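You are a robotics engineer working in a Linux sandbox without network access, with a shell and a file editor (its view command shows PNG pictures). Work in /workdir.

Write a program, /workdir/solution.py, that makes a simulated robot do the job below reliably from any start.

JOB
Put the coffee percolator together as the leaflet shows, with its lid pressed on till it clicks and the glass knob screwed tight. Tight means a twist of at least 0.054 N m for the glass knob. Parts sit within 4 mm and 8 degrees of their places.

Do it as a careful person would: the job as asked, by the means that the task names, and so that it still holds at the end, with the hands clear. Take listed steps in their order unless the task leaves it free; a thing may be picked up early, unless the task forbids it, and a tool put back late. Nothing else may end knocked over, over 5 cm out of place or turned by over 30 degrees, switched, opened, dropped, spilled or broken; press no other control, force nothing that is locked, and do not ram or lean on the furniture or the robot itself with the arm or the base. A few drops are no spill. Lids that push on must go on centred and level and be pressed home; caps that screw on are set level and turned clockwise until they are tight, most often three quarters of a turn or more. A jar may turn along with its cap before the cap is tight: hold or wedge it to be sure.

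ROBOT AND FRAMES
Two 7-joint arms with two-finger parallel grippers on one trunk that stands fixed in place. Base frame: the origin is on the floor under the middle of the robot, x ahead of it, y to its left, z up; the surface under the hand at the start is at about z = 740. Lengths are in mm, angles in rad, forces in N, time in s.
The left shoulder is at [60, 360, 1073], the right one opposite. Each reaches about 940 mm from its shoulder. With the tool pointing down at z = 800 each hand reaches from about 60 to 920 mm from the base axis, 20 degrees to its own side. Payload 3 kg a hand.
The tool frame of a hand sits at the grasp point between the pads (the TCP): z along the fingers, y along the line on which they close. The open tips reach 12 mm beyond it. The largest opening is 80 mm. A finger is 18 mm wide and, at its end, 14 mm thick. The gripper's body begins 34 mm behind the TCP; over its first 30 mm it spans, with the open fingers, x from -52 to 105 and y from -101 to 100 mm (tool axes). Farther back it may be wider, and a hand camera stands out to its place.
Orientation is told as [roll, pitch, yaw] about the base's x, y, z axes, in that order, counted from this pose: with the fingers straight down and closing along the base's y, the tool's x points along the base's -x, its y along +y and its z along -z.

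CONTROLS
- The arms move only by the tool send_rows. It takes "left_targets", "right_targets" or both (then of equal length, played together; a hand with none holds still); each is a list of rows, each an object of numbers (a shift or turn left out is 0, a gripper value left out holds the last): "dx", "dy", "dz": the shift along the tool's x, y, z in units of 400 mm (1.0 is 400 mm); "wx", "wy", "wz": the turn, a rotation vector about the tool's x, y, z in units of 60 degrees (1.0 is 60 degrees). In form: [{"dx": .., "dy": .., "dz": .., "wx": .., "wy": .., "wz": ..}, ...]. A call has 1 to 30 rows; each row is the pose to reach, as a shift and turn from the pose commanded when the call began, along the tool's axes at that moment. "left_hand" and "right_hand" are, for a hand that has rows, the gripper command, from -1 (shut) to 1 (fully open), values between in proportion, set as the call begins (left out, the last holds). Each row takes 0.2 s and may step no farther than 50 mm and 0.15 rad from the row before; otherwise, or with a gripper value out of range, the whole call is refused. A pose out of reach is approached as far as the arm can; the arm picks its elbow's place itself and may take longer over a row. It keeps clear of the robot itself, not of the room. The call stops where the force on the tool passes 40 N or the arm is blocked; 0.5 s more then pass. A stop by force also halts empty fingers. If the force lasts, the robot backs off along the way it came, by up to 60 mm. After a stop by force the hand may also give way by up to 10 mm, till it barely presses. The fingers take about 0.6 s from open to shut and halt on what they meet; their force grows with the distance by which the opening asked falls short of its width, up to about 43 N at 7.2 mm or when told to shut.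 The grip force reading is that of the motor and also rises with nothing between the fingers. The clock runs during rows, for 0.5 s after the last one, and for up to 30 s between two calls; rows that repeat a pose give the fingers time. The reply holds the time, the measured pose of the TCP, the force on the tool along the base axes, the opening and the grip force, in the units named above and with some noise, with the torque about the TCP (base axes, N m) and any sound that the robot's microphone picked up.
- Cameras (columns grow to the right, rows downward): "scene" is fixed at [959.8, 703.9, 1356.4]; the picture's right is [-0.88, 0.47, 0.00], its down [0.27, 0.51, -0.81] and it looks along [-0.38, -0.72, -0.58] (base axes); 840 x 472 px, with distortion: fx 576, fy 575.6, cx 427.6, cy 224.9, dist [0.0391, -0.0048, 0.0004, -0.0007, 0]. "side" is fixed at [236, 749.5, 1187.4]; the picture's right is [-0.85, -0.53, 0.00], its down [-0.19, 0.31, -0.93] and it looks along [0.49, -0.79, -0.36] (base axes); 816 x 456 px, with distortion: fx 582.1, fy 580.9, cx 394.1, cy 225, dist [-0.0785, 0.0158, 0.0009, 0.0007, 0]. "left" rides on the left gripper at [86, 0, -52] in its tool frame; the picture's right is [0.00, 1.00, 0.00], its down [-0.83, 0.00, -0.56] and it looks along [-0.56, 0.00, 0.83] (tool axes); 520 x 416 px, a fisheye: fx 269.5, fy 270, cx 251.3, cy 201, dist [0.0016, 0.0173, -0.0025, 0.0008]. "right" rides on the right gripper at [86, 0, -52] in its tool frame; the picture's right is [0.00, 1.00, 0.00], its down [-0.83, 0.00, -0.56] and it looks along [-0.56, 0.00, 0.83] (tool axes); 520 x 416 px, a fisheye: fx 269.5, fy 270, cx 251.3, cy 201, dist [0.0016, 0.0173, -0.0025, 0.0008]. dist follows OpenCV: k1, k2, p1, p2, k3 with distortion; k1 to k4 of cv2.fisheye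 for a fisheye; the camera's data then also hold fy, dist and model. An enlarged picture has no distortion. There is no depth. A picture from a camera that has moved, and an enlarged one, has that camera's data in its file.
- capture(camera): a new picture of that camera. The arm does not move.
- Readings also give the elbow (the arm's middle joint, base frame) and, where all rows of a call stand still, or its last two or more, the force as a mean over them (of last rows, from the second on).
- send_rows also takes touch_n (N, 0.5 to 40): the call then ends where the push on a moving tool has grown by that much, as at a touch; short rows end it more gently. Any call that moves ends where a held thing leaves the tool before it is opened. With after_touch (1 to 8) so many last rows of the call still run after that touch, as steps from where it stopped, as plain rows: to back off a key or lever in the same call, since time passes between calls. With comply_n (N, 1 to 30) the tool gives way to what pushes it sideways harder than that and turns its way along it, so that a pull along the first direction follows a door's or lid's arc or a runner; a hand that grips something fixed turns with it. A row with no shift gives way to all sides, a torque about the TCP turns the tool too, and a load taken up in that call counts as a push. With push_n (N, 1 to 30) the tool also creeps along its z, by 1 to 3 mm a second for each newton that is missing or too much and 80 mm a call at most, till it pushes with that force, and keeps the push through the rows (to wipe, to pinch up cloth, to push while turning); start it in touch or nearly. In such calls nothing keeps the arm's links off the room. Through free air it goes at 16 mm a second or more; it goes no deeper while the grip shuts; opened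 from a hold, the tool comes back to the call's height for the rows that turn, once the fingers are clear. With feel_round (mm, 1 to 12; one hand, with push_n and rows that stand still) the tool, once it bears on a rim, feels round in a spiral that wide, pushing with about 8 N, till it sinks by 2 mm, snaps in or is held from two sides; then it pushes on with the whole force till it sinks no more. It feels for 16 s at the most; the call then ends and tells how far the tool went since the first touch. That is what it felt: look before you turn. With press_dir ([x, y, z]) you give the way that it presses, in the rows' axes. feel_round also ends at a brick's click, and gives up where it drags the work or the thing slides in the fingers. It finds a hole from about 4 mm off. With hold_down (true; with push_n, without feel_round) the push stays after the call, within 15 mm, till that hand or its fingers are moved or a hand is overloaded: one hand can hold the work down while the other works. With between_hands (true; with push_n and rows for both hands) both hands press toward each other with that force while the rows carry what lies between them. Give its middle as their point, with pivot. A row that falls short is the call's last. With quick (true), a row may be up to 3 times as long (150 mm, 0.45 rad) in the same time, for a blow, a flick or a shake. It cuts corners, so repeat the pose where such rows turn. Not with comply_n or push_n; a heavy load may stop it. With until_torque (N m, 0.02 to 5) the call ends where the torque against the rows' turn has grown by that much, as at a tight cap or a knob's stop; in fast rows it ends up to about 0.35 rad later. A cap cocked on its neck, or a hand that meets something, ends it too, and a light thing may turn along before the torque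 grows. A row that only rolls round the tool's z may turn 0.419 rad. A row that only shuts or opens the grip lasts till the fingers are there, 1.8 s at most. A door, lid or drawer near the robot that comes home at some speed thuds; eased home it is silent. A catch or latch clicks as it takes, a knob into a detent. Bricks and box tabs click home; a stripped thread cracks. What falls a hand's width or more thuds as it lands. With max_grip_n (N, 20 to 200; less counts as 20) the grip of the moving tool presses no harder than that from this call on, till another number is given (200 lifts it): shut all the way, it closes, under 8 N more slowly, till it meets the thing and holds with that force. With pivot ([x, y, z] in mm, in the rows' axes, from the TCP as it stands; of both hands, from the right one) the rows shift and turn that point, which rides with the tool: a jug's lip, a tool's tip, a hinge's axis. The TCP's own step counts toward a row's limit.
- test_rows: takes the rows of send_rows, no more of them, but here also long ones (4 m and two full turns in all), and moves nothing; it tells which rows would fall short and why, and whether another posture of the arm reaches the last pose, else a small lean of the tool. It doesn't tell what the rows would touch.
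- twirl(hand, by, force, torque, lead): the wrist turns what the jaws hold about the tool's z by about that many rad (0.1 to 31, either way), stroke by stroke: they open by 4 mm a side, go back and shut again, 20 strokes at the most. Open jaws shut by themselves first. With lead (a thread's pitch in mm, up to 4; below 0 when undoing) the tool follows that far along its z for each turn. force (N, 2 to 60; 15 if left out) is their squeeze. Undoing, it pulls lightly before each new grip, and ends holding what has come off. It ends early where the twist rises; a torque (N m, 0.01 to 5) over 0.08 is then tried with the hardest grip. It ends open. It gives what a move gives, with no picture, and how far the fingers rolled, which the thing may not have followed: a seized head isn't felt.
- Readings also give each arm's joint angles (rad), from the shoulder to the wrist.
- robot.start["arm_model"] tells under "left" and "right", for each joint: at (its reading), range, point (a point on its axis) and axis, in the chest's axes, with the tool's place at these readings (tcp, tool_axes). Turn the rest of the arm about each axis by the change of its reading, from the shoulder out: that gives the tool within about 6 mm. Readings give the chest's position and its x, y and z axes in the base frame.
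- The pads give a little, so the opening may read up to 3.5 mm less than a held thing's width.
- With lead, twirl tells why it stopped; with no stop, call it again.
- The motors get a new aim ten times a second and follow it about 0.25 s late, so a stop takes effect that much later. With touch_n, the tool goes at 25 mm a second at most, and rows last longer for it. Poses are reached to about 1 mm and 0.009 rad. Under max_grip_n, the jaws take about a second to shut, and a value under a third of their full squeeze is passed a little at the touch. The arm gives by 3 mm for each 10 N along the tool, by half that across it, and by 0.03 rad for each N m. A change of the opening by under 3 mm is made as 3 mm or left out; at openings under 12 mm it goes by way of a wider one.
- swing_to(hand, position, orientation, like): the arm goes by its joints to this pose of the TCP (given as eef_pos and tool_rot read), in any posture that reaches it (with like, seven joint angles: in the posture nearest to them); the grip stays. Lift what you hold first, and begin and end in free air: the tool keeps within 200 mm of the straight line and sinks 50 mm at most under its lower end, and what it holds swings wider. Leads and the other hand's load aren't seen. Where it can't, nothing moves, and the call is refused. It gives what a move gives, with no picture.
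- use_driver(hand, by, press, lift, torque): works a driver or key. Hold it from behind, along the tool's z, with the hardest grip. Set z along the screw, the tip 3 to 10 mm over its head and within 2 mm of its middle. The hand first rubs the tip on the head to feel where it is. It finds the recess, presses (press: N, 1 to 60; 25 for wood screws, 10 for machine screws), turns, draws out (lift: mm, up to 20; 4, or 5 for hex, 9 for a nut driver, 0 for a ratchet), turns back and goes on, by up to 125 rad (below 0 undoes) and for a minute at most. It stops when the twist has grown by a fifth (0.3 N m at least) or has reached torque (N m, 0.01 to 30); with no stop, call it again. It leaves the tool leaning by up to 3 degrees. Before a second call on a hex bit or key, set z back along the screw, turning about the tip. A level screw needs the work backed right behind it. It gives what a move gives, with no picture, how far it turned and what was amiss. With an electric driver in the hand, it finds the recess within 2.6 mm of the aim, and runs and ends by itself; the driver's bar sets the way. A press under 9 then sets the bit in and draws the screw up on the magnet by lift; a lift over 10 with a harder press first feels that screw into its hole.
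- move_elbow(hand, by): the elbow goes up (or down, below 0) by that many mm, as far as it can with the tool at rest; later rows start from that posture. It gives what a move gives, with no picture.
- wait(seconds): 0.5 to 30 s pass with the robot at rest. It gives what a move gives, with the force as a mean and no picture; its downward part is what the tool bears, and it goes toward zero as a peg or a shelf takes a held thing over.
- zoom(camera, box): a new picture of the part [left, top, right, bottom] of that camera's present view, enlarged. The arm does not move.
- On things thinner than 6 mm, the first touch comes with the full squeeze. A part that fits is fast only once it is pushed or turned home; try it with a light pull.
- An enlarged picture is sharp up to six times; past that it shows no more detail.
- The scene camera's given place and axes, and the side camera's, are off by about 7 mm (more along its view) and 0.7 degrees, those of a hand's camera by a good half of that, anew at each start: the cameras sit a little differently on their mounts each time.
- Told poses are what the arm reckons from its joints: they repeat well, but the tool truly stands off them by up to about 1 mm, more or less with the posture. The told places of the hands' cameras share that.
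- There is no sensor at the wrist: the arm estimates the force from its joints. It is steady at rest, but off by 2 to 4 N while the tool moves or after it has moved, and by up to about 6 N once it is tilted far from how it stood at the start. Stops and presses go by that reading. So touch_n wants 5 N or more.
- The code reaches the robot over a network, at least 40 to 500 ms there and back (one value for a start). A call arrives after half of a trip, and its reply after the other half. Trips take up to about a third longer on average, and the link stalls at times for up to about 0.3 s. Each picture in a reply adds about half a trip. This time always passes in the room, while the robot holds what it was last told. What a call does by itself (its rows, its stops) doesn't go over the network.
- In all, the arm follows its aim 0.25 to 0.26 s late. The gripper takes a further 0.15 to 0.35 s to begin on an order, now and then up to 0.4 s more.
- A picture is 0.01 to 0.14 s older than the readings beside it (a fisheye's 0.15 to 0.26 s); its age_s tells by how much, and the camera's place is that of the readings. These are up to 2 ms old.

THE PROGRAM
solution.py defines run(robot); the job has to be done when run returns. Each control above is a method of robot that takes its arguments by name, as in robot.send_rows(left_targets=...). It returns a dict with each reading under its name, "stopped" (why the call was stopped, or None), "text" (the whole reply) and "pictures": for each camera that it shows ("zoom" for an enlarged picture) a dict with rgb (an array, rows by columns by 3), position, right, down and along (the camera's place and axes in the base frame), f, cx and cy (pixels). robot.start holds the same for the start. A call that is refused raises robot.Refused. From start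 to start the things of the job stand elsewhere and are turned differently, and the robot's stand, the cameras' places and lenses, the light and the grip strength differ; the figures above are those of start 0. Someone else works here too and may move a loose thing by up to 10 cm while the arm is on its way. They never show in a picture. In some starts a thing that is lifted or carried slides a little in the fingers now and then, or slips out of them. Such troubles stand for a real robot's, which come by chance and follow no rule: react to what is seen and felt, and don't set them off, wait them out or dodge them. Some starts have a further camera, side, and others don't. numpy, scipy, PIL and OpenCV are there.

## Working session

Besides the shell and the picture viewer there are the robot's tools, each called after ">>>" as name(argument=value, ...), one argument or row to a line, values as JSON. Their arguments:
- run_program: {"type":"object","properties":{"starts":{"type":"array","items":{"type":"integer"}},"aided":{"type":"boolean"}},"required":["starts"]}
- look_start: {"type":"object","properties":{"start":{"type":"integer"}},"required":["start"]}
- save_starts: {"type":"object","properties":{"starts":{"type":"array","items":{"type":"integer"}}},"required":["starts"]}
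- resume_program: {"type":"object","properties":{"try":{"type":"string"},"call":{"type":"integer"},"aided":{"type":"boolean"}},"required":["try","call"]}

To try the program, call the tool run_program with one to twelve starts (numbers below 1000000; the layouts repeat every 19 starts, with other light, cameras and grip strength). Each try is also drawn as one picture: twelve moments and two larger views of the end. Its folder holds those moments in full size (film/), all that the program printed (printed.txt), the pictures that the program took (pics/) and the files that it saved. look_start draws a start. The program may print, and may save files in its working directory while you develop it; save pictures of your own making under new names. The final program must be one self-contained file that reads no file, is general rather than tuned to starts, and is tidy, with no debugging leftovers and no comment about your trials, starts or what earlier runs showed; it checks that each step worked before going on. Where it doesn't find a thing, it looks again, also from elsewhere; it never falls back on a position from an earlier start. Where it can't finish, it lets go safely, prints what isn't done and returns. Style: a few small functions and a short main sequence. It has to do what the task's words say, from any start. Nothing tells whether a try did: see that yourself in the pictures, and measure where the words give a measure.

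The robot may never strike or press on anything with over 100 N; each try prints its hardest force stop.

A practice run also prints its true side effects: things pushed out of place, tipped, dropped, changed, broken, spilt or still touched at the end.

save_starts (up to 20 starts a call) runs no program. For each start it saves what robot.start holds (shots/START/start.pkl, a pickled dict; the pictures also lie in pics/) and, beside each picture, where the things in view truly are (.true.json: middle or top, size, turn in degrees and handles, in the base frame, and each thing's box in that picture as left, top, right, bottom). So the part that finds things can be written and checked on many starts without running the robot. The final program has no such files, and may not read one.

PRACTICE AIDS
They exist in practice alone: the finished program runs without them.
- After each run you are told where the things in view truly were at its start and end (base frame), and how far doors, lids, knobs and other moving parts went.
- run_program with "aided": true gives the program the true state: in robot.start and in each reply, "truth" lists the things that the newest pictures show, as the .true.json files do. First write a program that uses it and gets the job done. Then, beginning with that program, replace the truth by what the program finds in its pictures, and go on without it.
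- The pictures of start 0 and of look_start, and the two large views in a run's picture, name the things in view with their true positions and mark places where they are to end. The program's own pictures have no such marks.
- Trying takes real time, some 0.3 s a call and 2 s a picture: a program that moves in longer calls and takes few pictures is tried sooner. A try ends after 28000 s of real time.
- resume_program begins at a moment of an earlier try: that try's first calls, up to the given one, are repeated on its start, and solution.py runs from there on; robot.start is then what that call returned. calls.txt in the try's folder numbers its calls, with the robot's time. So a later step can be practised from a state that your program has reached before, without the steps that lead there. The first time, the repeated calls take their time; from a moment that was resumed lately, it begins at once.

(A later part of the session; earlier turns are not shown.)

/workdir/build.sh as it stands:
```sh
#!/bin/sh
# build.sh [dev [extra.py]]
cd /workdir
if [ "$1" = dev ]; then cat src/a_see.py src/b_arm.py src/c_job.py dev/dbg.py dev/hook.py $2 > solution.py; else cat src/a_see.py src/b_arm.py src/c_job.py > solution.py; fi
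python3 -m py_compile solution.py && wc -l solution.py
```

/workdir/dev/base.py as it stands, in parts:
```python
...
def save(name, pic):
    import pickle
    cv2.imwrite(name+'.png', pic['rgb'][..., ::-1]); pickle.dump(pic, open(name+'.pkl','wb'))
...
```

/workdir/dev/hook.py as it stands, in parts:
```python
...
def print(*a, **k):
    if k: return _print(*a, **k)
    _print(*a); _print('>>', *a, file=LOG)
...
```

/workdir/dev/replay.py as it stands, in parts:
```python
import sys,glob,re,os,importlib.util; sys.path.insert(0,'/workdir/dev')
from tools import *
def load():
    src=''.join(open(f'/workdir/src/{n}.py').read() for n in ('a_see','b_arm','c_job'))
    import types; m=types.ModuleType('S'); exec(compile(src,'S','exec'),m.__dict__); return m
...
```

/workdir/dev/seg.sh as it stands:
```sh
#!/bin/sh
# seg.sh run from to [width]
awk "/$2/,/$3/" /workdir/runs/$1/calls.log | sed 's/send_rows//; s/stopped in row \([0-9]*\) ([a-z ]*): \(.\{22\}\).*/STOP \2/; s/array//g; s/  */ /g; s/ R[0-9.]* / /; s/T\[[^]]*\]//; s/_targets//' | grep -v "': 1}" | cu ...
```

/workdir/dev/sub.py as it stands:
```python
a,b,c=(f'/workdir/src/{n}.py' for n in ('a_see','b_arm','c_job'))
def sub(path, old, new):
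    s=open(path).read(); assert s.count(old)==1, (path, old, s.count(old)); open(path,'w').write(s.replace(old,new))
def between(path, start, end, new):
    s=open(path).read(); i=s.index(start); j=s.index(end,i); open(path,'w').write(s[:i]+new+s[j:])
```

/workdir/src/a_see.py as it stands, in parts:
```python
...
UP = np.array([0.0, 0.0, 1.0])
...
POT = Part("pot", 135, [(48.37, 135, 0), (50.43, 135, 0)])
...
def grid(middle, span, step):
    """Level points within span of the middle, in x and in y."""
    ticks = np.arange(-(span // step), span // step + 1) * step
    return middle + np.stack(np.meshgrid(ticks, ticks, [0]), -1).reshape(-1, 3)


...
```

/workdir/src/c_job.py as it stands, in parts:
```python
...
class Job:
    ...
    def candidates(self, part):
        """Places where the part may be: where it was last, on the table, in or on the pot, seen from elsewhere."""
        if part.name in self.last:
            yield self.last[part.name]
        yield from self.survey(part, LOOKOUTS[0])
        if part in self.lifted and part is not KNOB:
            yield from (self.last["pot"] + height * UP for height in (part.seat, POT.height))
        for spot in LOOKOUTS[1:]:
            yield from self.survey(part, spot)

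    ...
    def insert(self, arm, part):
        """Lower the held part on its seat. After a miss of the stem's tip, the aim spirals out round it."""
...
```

View /workdir/runs/025_start112/film.png

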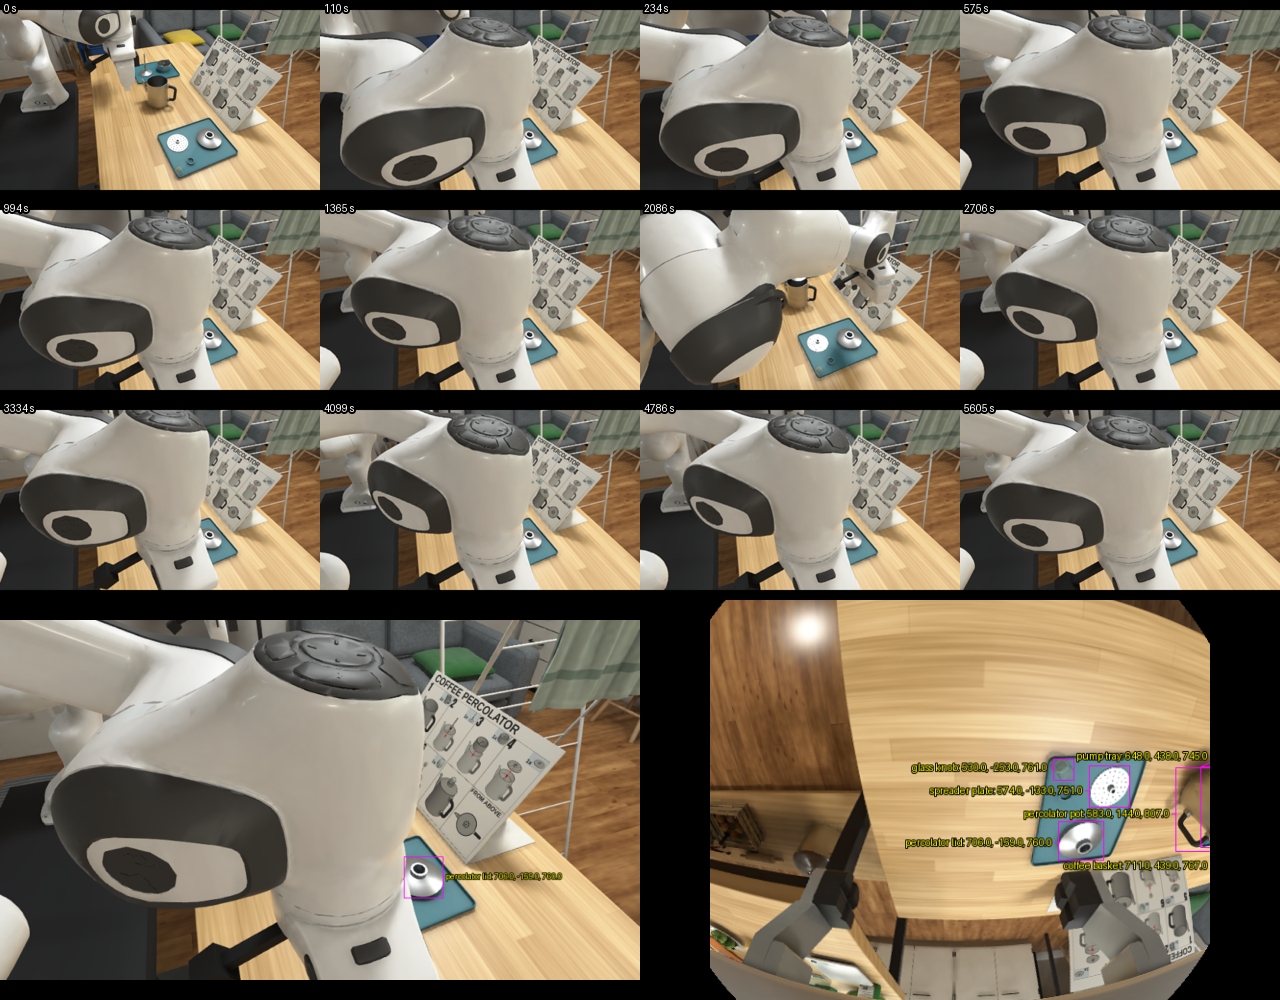

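```bash
cd /workdir; python3 - <<'E'
import pickle,glob,numpy as np
for k in range(19):
    s=pickle.load(open(f'shots/{k}/start.pkl','rb'))
    out=[]
    for c in ('scene','side'):
        if c in s['pictures']:
            p=np.array(s['pictures'][c]['position'])
            h=np.array([420,430*np.sign(p[1]),np.clip(p[2],1070,1400)])
            out.append(f"{c} {p.round()} d_home {np.linalg.norm(p-h):.0f}")
    print(k,*out, s['left_eef_pos'], s['right_eef_pos'])
E
cat > /tmp/e4.py <<'E'
import sys; sys.path.insert(0,'/workdir/dev')
from sub import *
sub(c,'''            yield from (self.last["pot"] + height * UP for height in (part.seat, POT.height))
''','''            yield from grid(self.last["pot"] + POT.height * UP, 34, 34)
            yield self.last["pot"] + part.seat * UP
''')
sub(c,'on the table, in or on the pot, seen','on the table, on or in the pot, seen')
E
python3 /tmp/e4.py; ./build.sh; grep -n "Trying again" runs/025_start11[16]/calls.log | head; dev/seg.sh 025_start111 'Done: put in the pump' 'Done: put in the basket' | grep -B12 -A3 'stopped 62' | cut -c1-200; dev/seg.sh 025_start116 'Done: calibrate the right' 'Done: put in the pump' | grep -B6 -A8 'met something' | cut -c1-200
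```

```text
0 scene [ 960.  704. 1356.] d_home 605 side [ 236.  750. 1187.] d_home 369 [519.8, 315.8, 1120.2] [678.0, -152.8, 1035.7]
1 scene [  117. -1186.  1931.] d_home 972 side [ -99. -914. 1300.] d_home 709 [606.9, 236.6, 1050.1] [616.9, -286.8, 1127.8]
2 scene [ 965. -492. 1601.] d_home 585 side [ 215. 1142. 1242.] d_home 740 [578.8, 235.2, 1125.6] [567.4, -245.6, 1044.1]
3 scene [ 254. -505. 1480.] d_home 199 side [ 105.  692. 1280.] d_home 409 [570.2, 326.8, 1067.8] [554.4, -72.1, 1133.1]
4 scene [ 927. -303. 1609.] d_home 563 side [  60.  681. 1138.] d_home 439 [501.2, 314.7, 1123.5] [526.9, -109.1, 1117.9]
5 scene [  53.  862. 1641.] d_home 616 side [ 258. -692. 1089.] d_home 308 [516.7, 249.5, 1114.9] [581.9, -218.2, 1076.2]
6 scene [ 245. -440. 1907.] d_home 537 side [ 278. -594. 1147.] d_home 217 [497.8, 313.4, 1047.9] [407.2, -51.7, 1092.3]
7 scene [1315. -168. 1478.] d_home 935 side [ 486.  789. 1289.] d_home 365 [489.9, 218.2, 1064.2] [556.9, -236.3, 1061.4]
8 scene [1120.  292. 1601.] d_home 741 side [ 132. 1029. 1344.] d_home 665 [484.4, 200.9, 1074.7] [509.1, -222.6, 1104.6]
9 scene [1251.  153. 1530.] d_home 886 side [ 236.  745. 1082.] d_home 365 [628.4, 299.0, 1042.1] [567.3, -232.5, 1083.8]
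10 scene [ 166.  908. 1618.] d_home 583 side [ -101. -1246.  1543.] d_home 978 [539.8, 233.1, 1135.5] [524.2, -145.1, 1105.2]
11 scene [ 350. -946. 1594.] d_home 555 side [ 438.  737. 1280.] d_home 308 [521.8, 278.5, 1101.4] [641.6, -263.5, 1107.8]
12 scene [1117. -431. 1874.] d_home 843 side [  84. -855. 1316.] d_home 542 [479.9, 338.5, 1050.4] [540.8, -73.4, 1126.4]
13 scene [ 278.  695. 1380.] d_home 300 side [-369. 1291. 1183.] d_home 1168 [590.3, 250.2, 1106.6] [592.6, -168.3, 1050.0]
14 scene [1098.  523. 1404.] d_home 685 side [ 389.  736. 1070.] d_home 308 [547.4, 280.5, 1037.2] [586.6, -269.3, 1117.4]
15 scene [ 692.  688. 1571.] d_home 412 side [  72. -521. 1165.] d_home 359 [493.6, 430.8, 1068.0] [684.1, -115.8, 1101.6]
16 scene [1134.  286. 1612.] d_home 759 side [ 295. -739. 1131.] d_home 333 [505.2, 246.8, 1033.1] [585.9, -263.1, 1043.0]
17 scene [ 217. -536. 1914.] d_home 562 side [ 188.  855. 1115.] d_home 484 [550.7, 414.8, 1031.8] [405.7, -62.1, 1080.2]
18 scene [ 150. -887. 1672.] d_home 596 side [ 134.  739. 1117.] d_home 421 [588.7, 206.4, 1061.8] [572.0, -281.3, 1130.9]
835 solution.py
runs/025_start111/calls.log:85:>> Trying again: the pump stem is no longer where it was
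runs/025_start111/calls.log:178:>> Trying again: the basket stopped 62 mm off its seat
runs/025_start111/calls.log:247:>> Trying again: the spreader plate stopped 22 mm off its seat
runs/025_start111/calls.log:298:>> Trying again: the lid slipped out of the fingers
runs/025_start111/calls.log:379:>> Trying again: the glass knob slipped out of the fingers
runs/025_start116/calls.log:91:>> Trying again: the left hand met something on its way
runs/025_start116/calls.log:177:>> Trying again: the basket slipped out of the fingers
runs/025_start116/calls.log:292:>> Trying again: the lid slipped out of the fingers
runs/025_start116/calls.log:377:>> Trying again: the glass knob slipped out of the fingers
 FIT recognise pot [0.86] (([723.8, 29.6, 739.3]), ([ -0.2, 0.4, 100. ])) [[0.9, 0.8]] truth [721.9 29.6 740. ] t0 y67.0
 FIT insert tip of the stem [0.94] (([725.6, 28.8, 744. ]), ([ -0., 0., 100.])) [[0.9, 1.0]] truth [725. 29. 744.] t0 y-84.0
#134 {'left': 5} | t198.6 [724.6, 29.3, 960.3] [-0.003, -0.002, -0.002] F[2.1, -0.3, 0.2]  w13.3 g44.2 
#136 zoom {'camera': 'left', 'box': [82, 77, 420, 415]}
 FIT study_load basket [0.78, 0.75, 0.43, 0.34, 0.16, 0.06, 0.2, 0.17] (([723.4, 30.4, 920. ]), ([ 0.9, 0.4, 100. ])) [[0.7, 0.8, 0.8, 1.0]] truth [724. 31. 919.] t0 y-88.0
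#137 {'left': 2} | t201.8 [726.4, 28.4, 961.9] [-0.005, -0.017, 0.0] F[0.1, -0.7, -0.4]  w13.3 g43.7 
#138 {'touch_n': 10, 'left': 4} | t203.8 [725.7, 28.4, 931.3] [-0.003, -0.017, 0.0] F[1.0, -0.5, 2.2]  w13.3 g43.5 
#139 {'left': 2} | t204.8 [725.7, 28.4, 931.6] [-0.005, -0.017, 0.0] F[1.1, -0.5, 2.2]  w13.3 g44.4 
#140 {'left': 2} | t205.8 [727.1, 28.0, 931.5] [-0.003, -0.017, 0.0] F[0.8, -0.3, 2.0]  w13.3 g44.9 
#141 {'left': 2} | t206.8 [726.0, 27.2, 931.1] [-0.005, -0.017, 0.0] F[1.3, -0.1, 1.7]  w13.3 g43.7 
#142 {'left': 2} | t207.7 [725.7, 28.3, 931.3] [-0.005, -0.017, 0.0] F[1.4, 0.2, 1.3]  w13.3 g44.1 
#143 {'touch_n': 8, 'left': 12} | t209.7 [726.0, 27.9, 909.0] [-0.003, -0.015, 0.0] F[0.7, -0.3, 0.7]  w13.3 g44.1 STOP the force on the tool 
>> Trying again: the basket stopped 62 mm off its seat
#144 {'left': 5} | t211.3 [726.3, 28.7, 934.8] [-0.005, -0.017, 0.0] F[-0.1, -1.0, -0.6]  w13.3 g44.2 
#145 {'left': 3} | t212.5 [726.2, 28.3, 962.3] [-0.003, -0.017, 0.0] F[0.4, -1.0, 0.4]  w13.3 g44.2 
#146 {'left': 5} | t214.1 [723.3, 147.8, 1001.8] [-0.002, -0.002, -0.002] F[1.0, -0.2, 0.0]  w13.3 g44.3 
#65 {'left': 11} | t105.0 [751.9, 36.9, 1039.6] [0.004, 0.002, 0.004] F[2.0, 0.0, 0.3]  w79.9 g0.1 
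#67 zoom {'camera': 'left', 'box': [139, 67, 331, 260]}
 FIT recognise pot [0.87] (([768.9, 27.5, 740.3]), ([ 0.4, -0.2, 100. ])) [[1.0, 0.9]] truth [770. 27.3 740. ] t0 y-178.0
 HANDLE -169.7 truth [770. 27.3 740. ] t0 y-178.0 truth [ 500. -307. 740.] t0 y85.0
#68 {'left': 4, 'left_hand': -0.4} | t109.1 [759.8, 76.0, 955.4] [-0.004, -0.002, 0.182] F[2.2, 0.7, 0.8]  w24.4 g0.2 
#69 {'touch_n': 10, 'left': 10} | t113.2 [759.8, 75.2, 887.3] [-0.002, -0.002, 0.18] F[-1.2, -0.6, 1.1]  w24.4 g0.0 STOP the force on the tool 
>> Trying again: the left hand met something on its way
#70 {'left': 6, 'left_hand': 0.01} | t115.6 [760.0, 75.2, 887.4] [-0.002, -0.002, 0.182] F[-0.5, -0.7, 1.1]  w40.3 g0.0 
#71 {'left': 5} | t117.5 [759.5, 75.1, 911.9] [-0.002, -0.002, 0.182] F[0.9, -1.0, -1.6]  w40.3 g0.1 
#72 {'left': 3} | t118.9 [760.2, 75.3, 954.6] [-0.002, -0.002, 0.182] F[1.8, 0.0, 2.1]  w40.3 g0.1 
#73 {'left': 9} | t121.5 [646.1, 328.7, 985.9] [0.002, -0.002, 0.005] F[2.0, -1.0, 0.5]  w40.3 g0.0 
#75 zoom {'camera': 'left', 'box': [134, 18, 366, 250]}
#76 {'left': 11} | t126.1 [642.7, 334.8, 985.5] [0.002, -0.002, 1.204] F[1.4, 0.3, 0.3]  w40.3 g0.1 
#78 zoom {'camera': 'left', 'box': [134, 17, 367, 250]}
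 FIT recognise pump stem [0.81, 0.81, 0.45, 0.39, 0.29, 0.27] (([640. , 328.5, 744.7]), ([ -0.3, -0. , 100. ])) [[0.9, 0.5, 1.0, 1.0], [0.8, 0.8, 1.0, 1.0]] truth [639. 329. 744.] t0 y-81.0
```

```bash
cd /workdir; grep "FIT recognise pot" runs/025_start116/calls.log | sed -n '3,6p' | sed 's/array//g; s/  */ /g' | cut -c1-170; ls pics dev | head -80; python3 -c "
from PIL import Image
im=Image.open('runs/025_start112/film/11_5605s.png'); print(im.size)
w,h=im.size
im.crop((int(w*.6),int(h*.1),int(w*.92),int(h*.72))).resize((int(w*.32*4),int(h*.62*4)),Image.LANCZOS).save('/tmp/leaf.png')"
```

```text
 FIT recognise pot [0.43] (([777.4, 23.4, 733.3]), ([-6.4, 0.3, 99.8])) [[0.6, 0.4]] truth [770. 27.3 740. ] t0 y-178.0
 FIT recognise pot [0.87] (([768.9, 27.5, 740.3]), ([ 0.4, -0.2, 100. ])) [[1.0, 0.9]] truth [770. 27.3 740. ] t0 y-178.0
 FIT recognise pot [0.25] ('None', ([754., 9., 744.])) truth [718. 86. 740.] t0 y180.0
 FIT recognise pot [0.91] (([719.5, 84.2, 739.1]), ([ -0.5, 0.5, 100. ])) [[0.9, 0.8]] truth [718. 86. 740.] t0 y180.0
dev:
V.py
a.png
all.txt
arm.py
b.png
base.py
dbg.py
fitgeo.py
geo.py
hook.py
inject.py
inject_knob.py
m1.py
m2.py
m3.py
m4.py
m_left.png
m_right.png
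m_scene.png
mont.py
obs0.pkl
obs5.pkl
replay.py
s6.py
seg.sh
show.sh
sub.py
t_all.py
t_c3.py
t_cal.py
t_cal2.py
t_h.py
t_h2.py
t_k1.py
t_k2.py
t_k3.py
t_k4.py
t_k5.py
t_knobgate.py
t_p.py
t_rad.py
t_wide.py
tools.py
v1.py
vis.py
vis2.py
x_stuck.py
x_yaw.py

pics:
(640, 400)
```

```bash
cd /workdir; sed -n '1,400p' src/c_job.py
```

```text
# ---------------------------------------------------------------- the job

LOOKOUTS = [(520, 260), (600, 40), (420, 420), (400, 100), (700, 330)]
CALIBRATION_VIEWS = [(220, 0, (0, -0.2)), (220, 1.3, (0.2, -0.2)), (360, 0.6, (-0.3, -0.3)),
                     (360, -0.6, (0.3, -0.3)), (220, -1.3, (-0.2, -0.2))]
LONG_STROKES, SHORT_STROKE = (1.5, 1.5, 1.5, 1.0), 0.3
SCREWING_PUSH = 12
RIGHTING_PITCH = -0.31
KNOB_TOP, FINGERTIP = 185, 12.6


class Job:
    """Both arms and what they know of the table."""

    def __init__(self, robot):
        self.robot, self.arms = robot, [Arm(robot, side) for side in ("left", "right")]
        self.pot, self.views = POT, []
        self.first, self.last = {}, {}
        self.lifted, self.vain_grips = [], []
        self.misses, self.long_strokes = 0, iter(LONG_STROKES)

    def use(self, arm):
        """Only one arm is over the table at a time."""
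        for other in self.arms:
            if other is not arm:
                other.park()
        return arm

    def nearest(self, place):
        """The nearest arm with an empty hand."""
        return min((arm for arm in self.arms if not arm.load), key=lambda arm: apart(arm.shoulder, place))

    def holder(self):
        return next((arm for arm in self.arms if arm.load), None)

    def failures_at(self, place):
        return sum(apart(place, other) < 15 for other in self.vain_grips)

    def free_place(self, arm):
        """The nearest place that a steel part was taken from."""
        places = [self.first[part.name] for part in self.lifted if part is not KNOB]
        return arm.reachable(min(places, key=lambda place: apart(place, arm.shoulder)), spare=20)

    def survey(self, part, spot):
        """The places on the table that look most like the part, with each hand over a spot on its side."""
        views = [self.use(arm).overview(spot) for arm in self.arms]
        for fallen in (False, True) if part is STEM else (False,):
            grids = [grid(view.origin * LEVEL + [180, 0, TABLE], 280, 5 if fallen else 3) for view in views]
            scores = np.concatenate([likeness(view, part, area + 3 * UP, fallen) for view, area in zip(views, grids)])
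            places = np.concatenate(grids)
            scores[np.min([apart(places, arm.shoulder) for arm in self.arms], 0) > 880] = -np.inf
            if part.seat:
                scores[apart(places, self.last["pot"]) < 58] = -np.inf
            for _ in range(3):
                best = places[scores.argmax()]
                scores[apart(places, best) < 30] = -np.inf
                yield best

    def candidates(self, part):
        """Places where the part may be: where it was last, on the table, on or in the pot, seen from elsewhere."""
        if part.name in self.last:
            yield self.last[part.name]
        yield from self.survey(part, LOOKOUTS[0])
        if part in self.lifted and part is not KNOB:
            yield from grid(self.last["pot"] + POT.height * UP, 34, 34)
            yield self.last["pot"] + part.seat * UP
        for spot in LOOKOUTS[1:]:
            yield from self.survey(part, spot)

    def inspect(self, part, place, arm):
        """The part's pose from a close look at a place, or None. One far from the middle gets a second look."""
        radii, heights, _ = np.transpose(part.rings)
        size, yaws = 40 + max(radii.max(), np.ptp(heights) / 2), (0, 1.2) if part.fallen else (0,)
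        for _ in range(2):
            self.views = [self.use(arm).look(place + heights.mean() * UP, size, yaw=yaw) for yaw in yaws]
            pose = recognise(self.views, part, place)
            if not pose or apart(middle_of(part, pose), place) < 15:
                break
            place = np.r_[middle_of(part, pose)[:2], place[2]]
        return pose

    def locate(self, part, arm=None):
        """The part's pose. A place where it couldn't be gripped twice is passed over."""
        for place in self.candidates(part):
            pose = self.inspect(part, place, arm or self.nearest(place))
            if pose:
                place = np.r_[middle_of(part, pose)[:2], place[2]]
                if not part.seat or self.failures_at(place) < 2:
                    self.last[part.name] = place
                    self.first.setdefault(part.name, place)
                    return pose
        self.vain_grips.clear()
        raise Retry(f"the {part.name} is nowhere to be seen")

    def find_pot(self, arm):
        self.locate(self.pot, arm)
        return self.last["pot"]

    def find_handle(self, arm):
        """The pot's foot and the way its handle points."""
        foot = self.find_pot(arm)
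        return foot, handle_bearing(self.views[0], foot)

    def calibrate(self, arm):
        """Find how the camera sits on its mount, so that views of the pot from all sides agree."""
        foot, rim, shots = self.find_pot(arm), POT.height * UP, []
        for distance, yaw, aside in CALIBRATION_VIEWS:
            view = arm.look(foot + rim, 75, distance, yaw, aside)
            pose = fit([view], POT, [Pose(foot)], (15, 15, 15), 0.02)
            require(pose, "the pot is no longer where it was")
            middle = pose.foot + POT.height * pose.axis - view.origin
            shots.append((view.picture, middle @ view.axes, pose.axis @ view.axes))

        def errors(x):
            out = [x[:6] * [0.1, 0.1, 0.05, 0.4, 0.4, 0.4]]
            for picture, middle, axis in shots:
                view = View(picture, x[:6])
                out.append((view.origin + view.axes @ middle - rim - np.r_[x[6:], TABLE]) / 0.3)
                out.append((view.axes @ axis)[:2] / 0.002)
            return np.concatenate(out)

        best = least_squares(errors, np.r_[arm.mount, foot[:2]], loss="soft_l1")
        arm.mount = best.x[:6]
        require(np.abs(best.fun).mean() < 2, "the views of the pot don't agree")

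    def bring_pot_to(self, arm, part):
        """If the arm can't reach over the pot with this part, the other one slides the pot toward it."""
        above = self.last["pot"] + (165 + max(part.grip, 35)) * UP
        angles = arm.upright() if arm.load else np.zeros(3)
        if arm.overreach(above, angles) <= 3:
            return False
        helper = self.nearest(above)
        foot, handle = self.find_handle(helper)
        yaw = (handle + 1.3) % np.pi - 1.3
        if self.pot is POT:
            rim = [foot + side * 49 * heading(yaw + np.pi / 2) + 131 * UP for side in (-1, 1)]
            helper.travel(min(rim, key=helper.overreach), (0, 0, yaw), opening=24)
        else:
            helper.travel(foot + (LID.seat + LID.grip) * UP, (0, 0, yaw), opening=52)
        helper.stand(opening=0)
        shift = arm.reachable(above, angles, spare=2) - above
        helper.go(helper.aim[:3] + shift, step=4)
        helper.release()
        self.last["pot"] = foot + shift
        return True

    def approach(self, arm, part, pose):
        """The tool's angles for a grip: in reach, clear of the pot, and at best such that they right the part."""
        point = grip_point(part, pose)
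        if standing(pose):
            prices = {(0, pitch, yaw): 200 * abs(pose.axis @ heading(yaw)) - 200 * pitch + 4 * abs(yaw)
                      for pitch in (0, -0.15, -0.3) for yaw in np.arange(-1.2, 1.9, 0.2)}
        else:
            turns = np.arange(0, 2 * np.pi, np.pi / 2 if part is KNOB else np.pi)
            yaws = wrap(bearing(-pose.axis) + turns, arm.easy_yaw(point))
            prices = {(0, pitch, yaw): 35 - 200 * pitch for pitch in (0, -0.2) for yaw in yaws}
            prices[0, RIGHTING_PITCH, yaws[0]] = 0

        def cost(angles):
            pot = ((self.last["pot"] + np.outer([20, POT.height], UP) - point) @ tool_axes(angles))[:, :2]
            gap = np.linalg.norm(pot - np.clip(pot, [-52, -101], [110, 101]), axis=1).min()
            strained = arm.overreach(point + 40 * UP, angles) > 0 or abs(angles[2] - arm.easy_yaw(point)) > 2.7
            return prices[angles] + max(0, 110 - gap) + 500 * strained

        return sorted(prices, key=cost)[self.failures_at(self.last[part.name])]

    def grip(self, arm, part, pose, angles):
        """Look once more from just above the part and shut the fingers on it. Gives its pose."""
        self.vain_grips.append(self.last[part.name])
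        self.use(arm).travel(grip_point(part, pose) + 40 * UP, angles, opening=part.width + 22)
        pose = fit([arm.zoom(middle_of(part, pose), 45 if part is KNOB else 85)], part, [pose], (4, 4, 0.5), 0.02)
        require(pose, f"the {part.name} is no longer where it was")
        point = grip_point(part, pose)
        higher, wider = (4, 3) if standing(pose) else (12, 8)
        arm.steer(np.zeros(3), point)
        if arm.lower(point[2]):
            require(arm.pos[2] < point[2] + higher, f"the fingers met something by the {part.name}")
            arm.go(arm.aim[:3] + UP)
        arm.stand(opening=0)
        require(-3 < arm.width - part.width < wider, f"the fingers didn't get the {part.name}")
        self.vain_grips.clear()
        self.lifted.append(part)
        return pose

    def lay_out(self, arm, part, askew=0.0):
        """Lay a fallen part, gripped askew by that angle, on a free place, pointing so that the hand can right it."""
        place = self.last[part.name] = self.free_place(arm)
        arm.travel(np.r_[place[:2], TABLE + 50], (0, arm.aim[4], arm.easy_yaw(place) + askew / 2))
        arm.lower(TABLE + 8)
        arm.release()

    def pick(self, part):
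        """Find, grip and lift the part. Gives the arm."""
        pose = self.locate(part)
        arm = self.nearest(pose.foot)
        if self.bring_pot_to(arm, part):
            pose = self.locate(part, arm)
        angles = self.approach(arm, part, pose)
        pose = self.grip(arm, part, pose, angles)
        if not standing(pose) and angles[1] != RIGHTING_PITCH:
            self.lay_out(arm, part, wrap(angles[2] - bearing(-pose.axis)))
            raise Retry(f"the {part.name} lay awkwardly and had to be moved")
        arm.hold(part, pose)
        arm.rise()
        return arm

    def put_down(self, arm):
        """Stand the load on a free place."""
        place = self.last[arm.load.name] = self.free_place(arm)
        self.use(arm).set_on(place, 70)
        arm.release()

    def take(self, part):
        """The arm that holds the part well. It takes anew what it holds askew or has failed with three times."""
        arm = self.holder() or self.pick(part)
        if self.misses % 4 == 3 or (part is not KNOB and abs(arm.upright()[1]) > 0.2):
            self.put_down(arm)
            arm = self.pick(part)
        return arm

    def insert(self, arm, part):
        """Lower the held part on its seat. After a miss of the stem's tip, the aim spirals out round it."""
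        centre = target = self.find_pot(arm)
        if self.bring_pot_to(arm, part):
            centre = target = self.find_pot(arm)
        if part in (BASKET, PLATE):
            tip = fit(self.views, STEM_TIP, [Pose(centre + STEM.seat * UP)], (7, 7, 0), 0)
            require(tip, "the stem doesn't show in the pot")
            target = tip.foot - STEM.seat * UP + 1.1 * np.sqrt(self.misses) * heading(2.4 * self.misses)
        if part is not KNOB:
            arm.travel(arm.reachable(target * LEVEL + arm.safe_height() * UP))
            arm.study_load()
        self.misses += 1
        above = arm.set_on(target + part.seat * UP, max(STEM.seat + STEM.height - part.seat, 4) + 14)
        if part in (LID, KNOB) and 3.5 < above < 16:
            arm.stand(push_n=8, feel_round=5, press_dir=arm.downward())
            above = arm.carried().foot[2] - TABLE - part.seat
        require(-2.5 < above < (8 if part is KNOB else 3.5), f"the {part.name} stopped {above:.0f} mm off its seat")
        self.misses = 0
        if part in (BASKET, PLATE):
            arm.steer(arm.held.foot, centre)

    def press_lid(self, arm):
        for force in (12, 20, 30):
            if "snap" not in arm.heard:
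                arm.stand(9, push_n=force, press_dir=arm.downward())
        require("snap" in arm.heard, "the lid didn't click")
        self.pot = CLOSED_POT

    def check(self, arm, part):
        """See that a part sits in the middle of the pot."""
        centre = self.find_pot(arm)
        self.last[part.name] = centre + part.seat * UP
        pose = fit(self.views, STEM_TIP if part is STEM else part, [Pose(centre + part.seat * UP)], (7, 7, 0), 0)
        require(pose and apart(pose.foot, centre) < 3, f"the {part.name} doesn't sit in its place")

    def put_in(self, part):
        arm = self.take(part)
        arm.heard = ""
        self.insert(arm, part)
        if part is LID:
            self.press_lid(arm)
        arm.release()
        if part not in (LID, KNOB):
            self.check(arm, part)

    def stroke(self, arm, foot, angle):
        """Turn the knob clockwise while pressing the pot on the table."""
        arm.travel(foot + (KNOB.seat + KNOB.grip - 2) * UP, (0, 0, angle / 2), opening=46)
        arm.steer(np.zeros(3), foot)
        arm.stand(opening=0)
        if arm.width > KNOB.width + 3:
            self.lay_out(arm, KNOB)
            raise Retry("the knob lay across the lid and had to be moved")
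        require(arm.width > KNOB.width - 3, "the fingers didn't get the knob")
        arm.stand(push_n=SCREWING_PUSH)
        arm.move(angles=np.r_[arm.aim[3:5], -angle / 2], push_n=SCREWING_PUSH)
        arm.release()

    def tighten(self):
        """Screw the knob down till it drags the pressed pot round, which takes well over the twist asked for."""
        arm = self.nearest(self.last["pot"])
        foot, handle = self.find_handle(arm)
        for _ in range(18):
            angle = next(self.long_strokes, SHORT_STROKE)
            self.stroke(arm, foot, angle)
            (foot, handle), before = self.find_handle(arm), (foot, handle)
            if apart(foot, before[0]) < 8 and 0.6 * SHORT_STROKE < wrap(before[1] - handle) < angle + 0.12:
                return
        raise Retry("the knob doesn't get tight")

    def knob_height(self):
        """Feel how far the top of the knob is above its place."""
        arm = self.nearest(self.last["pot"])
        home = self.find_pot(arm) + (KNOB_TOP + FINGERTIP) * UP
        arm.travel(home + 20 * UP, opening=0)
        arm.lower(home[2] - 8)
        return arm.pos[2] - home[2]

    def screw_on_knob(self):
        """Set the knob in the lid unless it is there, and tighten it. One that jams is undone for another try."""
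        if self.holder() or KNOB not in self.lifted or self.knob_height() < -3:
            self.long_strokes = iter(LONG_STROKES)
            self.put_in(KNOB)
        self.tighten()
        if self.knob_height() > 2.3:
            arm = self.nearest(self.last["pot"])
            for angle in LONG_STROKES:
                self.stroke(arm, self.find_pot(arm), -angle)
            self.long_strokes = iter(LONG_STROKES)
            raise Retry("the knob jammed before it was down")

    def recover(self):
        """After trouble, empty hands let go of whatever they touch, and wound-up arms unwind."""
        for arm in self.arms:
            if not arm.load and arm.pos[2] < arm.safe_height() - 10:
                arm.release()
            if arm.wound_up:
                arm.park()

    def persist(self, step, *args):
        """Try a step till it works. Tells whether it did."""
        for attempt in range(12):
            try:
                if attempt:
                    self.recover()
                step(*args)
                return True
            except (Retry, self.robot.Refused) as trouble:
                print("Trying again:", trouble)
        return False

    def clear_hands(self):
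        self.recover()
        if self.holder():
            self.put_down(self.holder())
        for arm in self.arms:
            arm.park()


def run(robot):
    job = Job(robot)
    steps = [(f"calibrate the {arm.side} camera", job.calibrate, arm) for arm in job.arms]
    steps += [(f"put in the {part.name}", job.put_in, part) for part in (STEM, BASKET, PLATE, LID)]
    steps += [("screw on the glass knob", job.screw_on_knob)]
    while steps and job.persist(*steps[0][1:]):
        print("Done:", steps.pop(0)[0])
    if steps:
        print("Not done:", "; ".join(step[0] for step in steps))
    job.persist(job.clear_hands)
```

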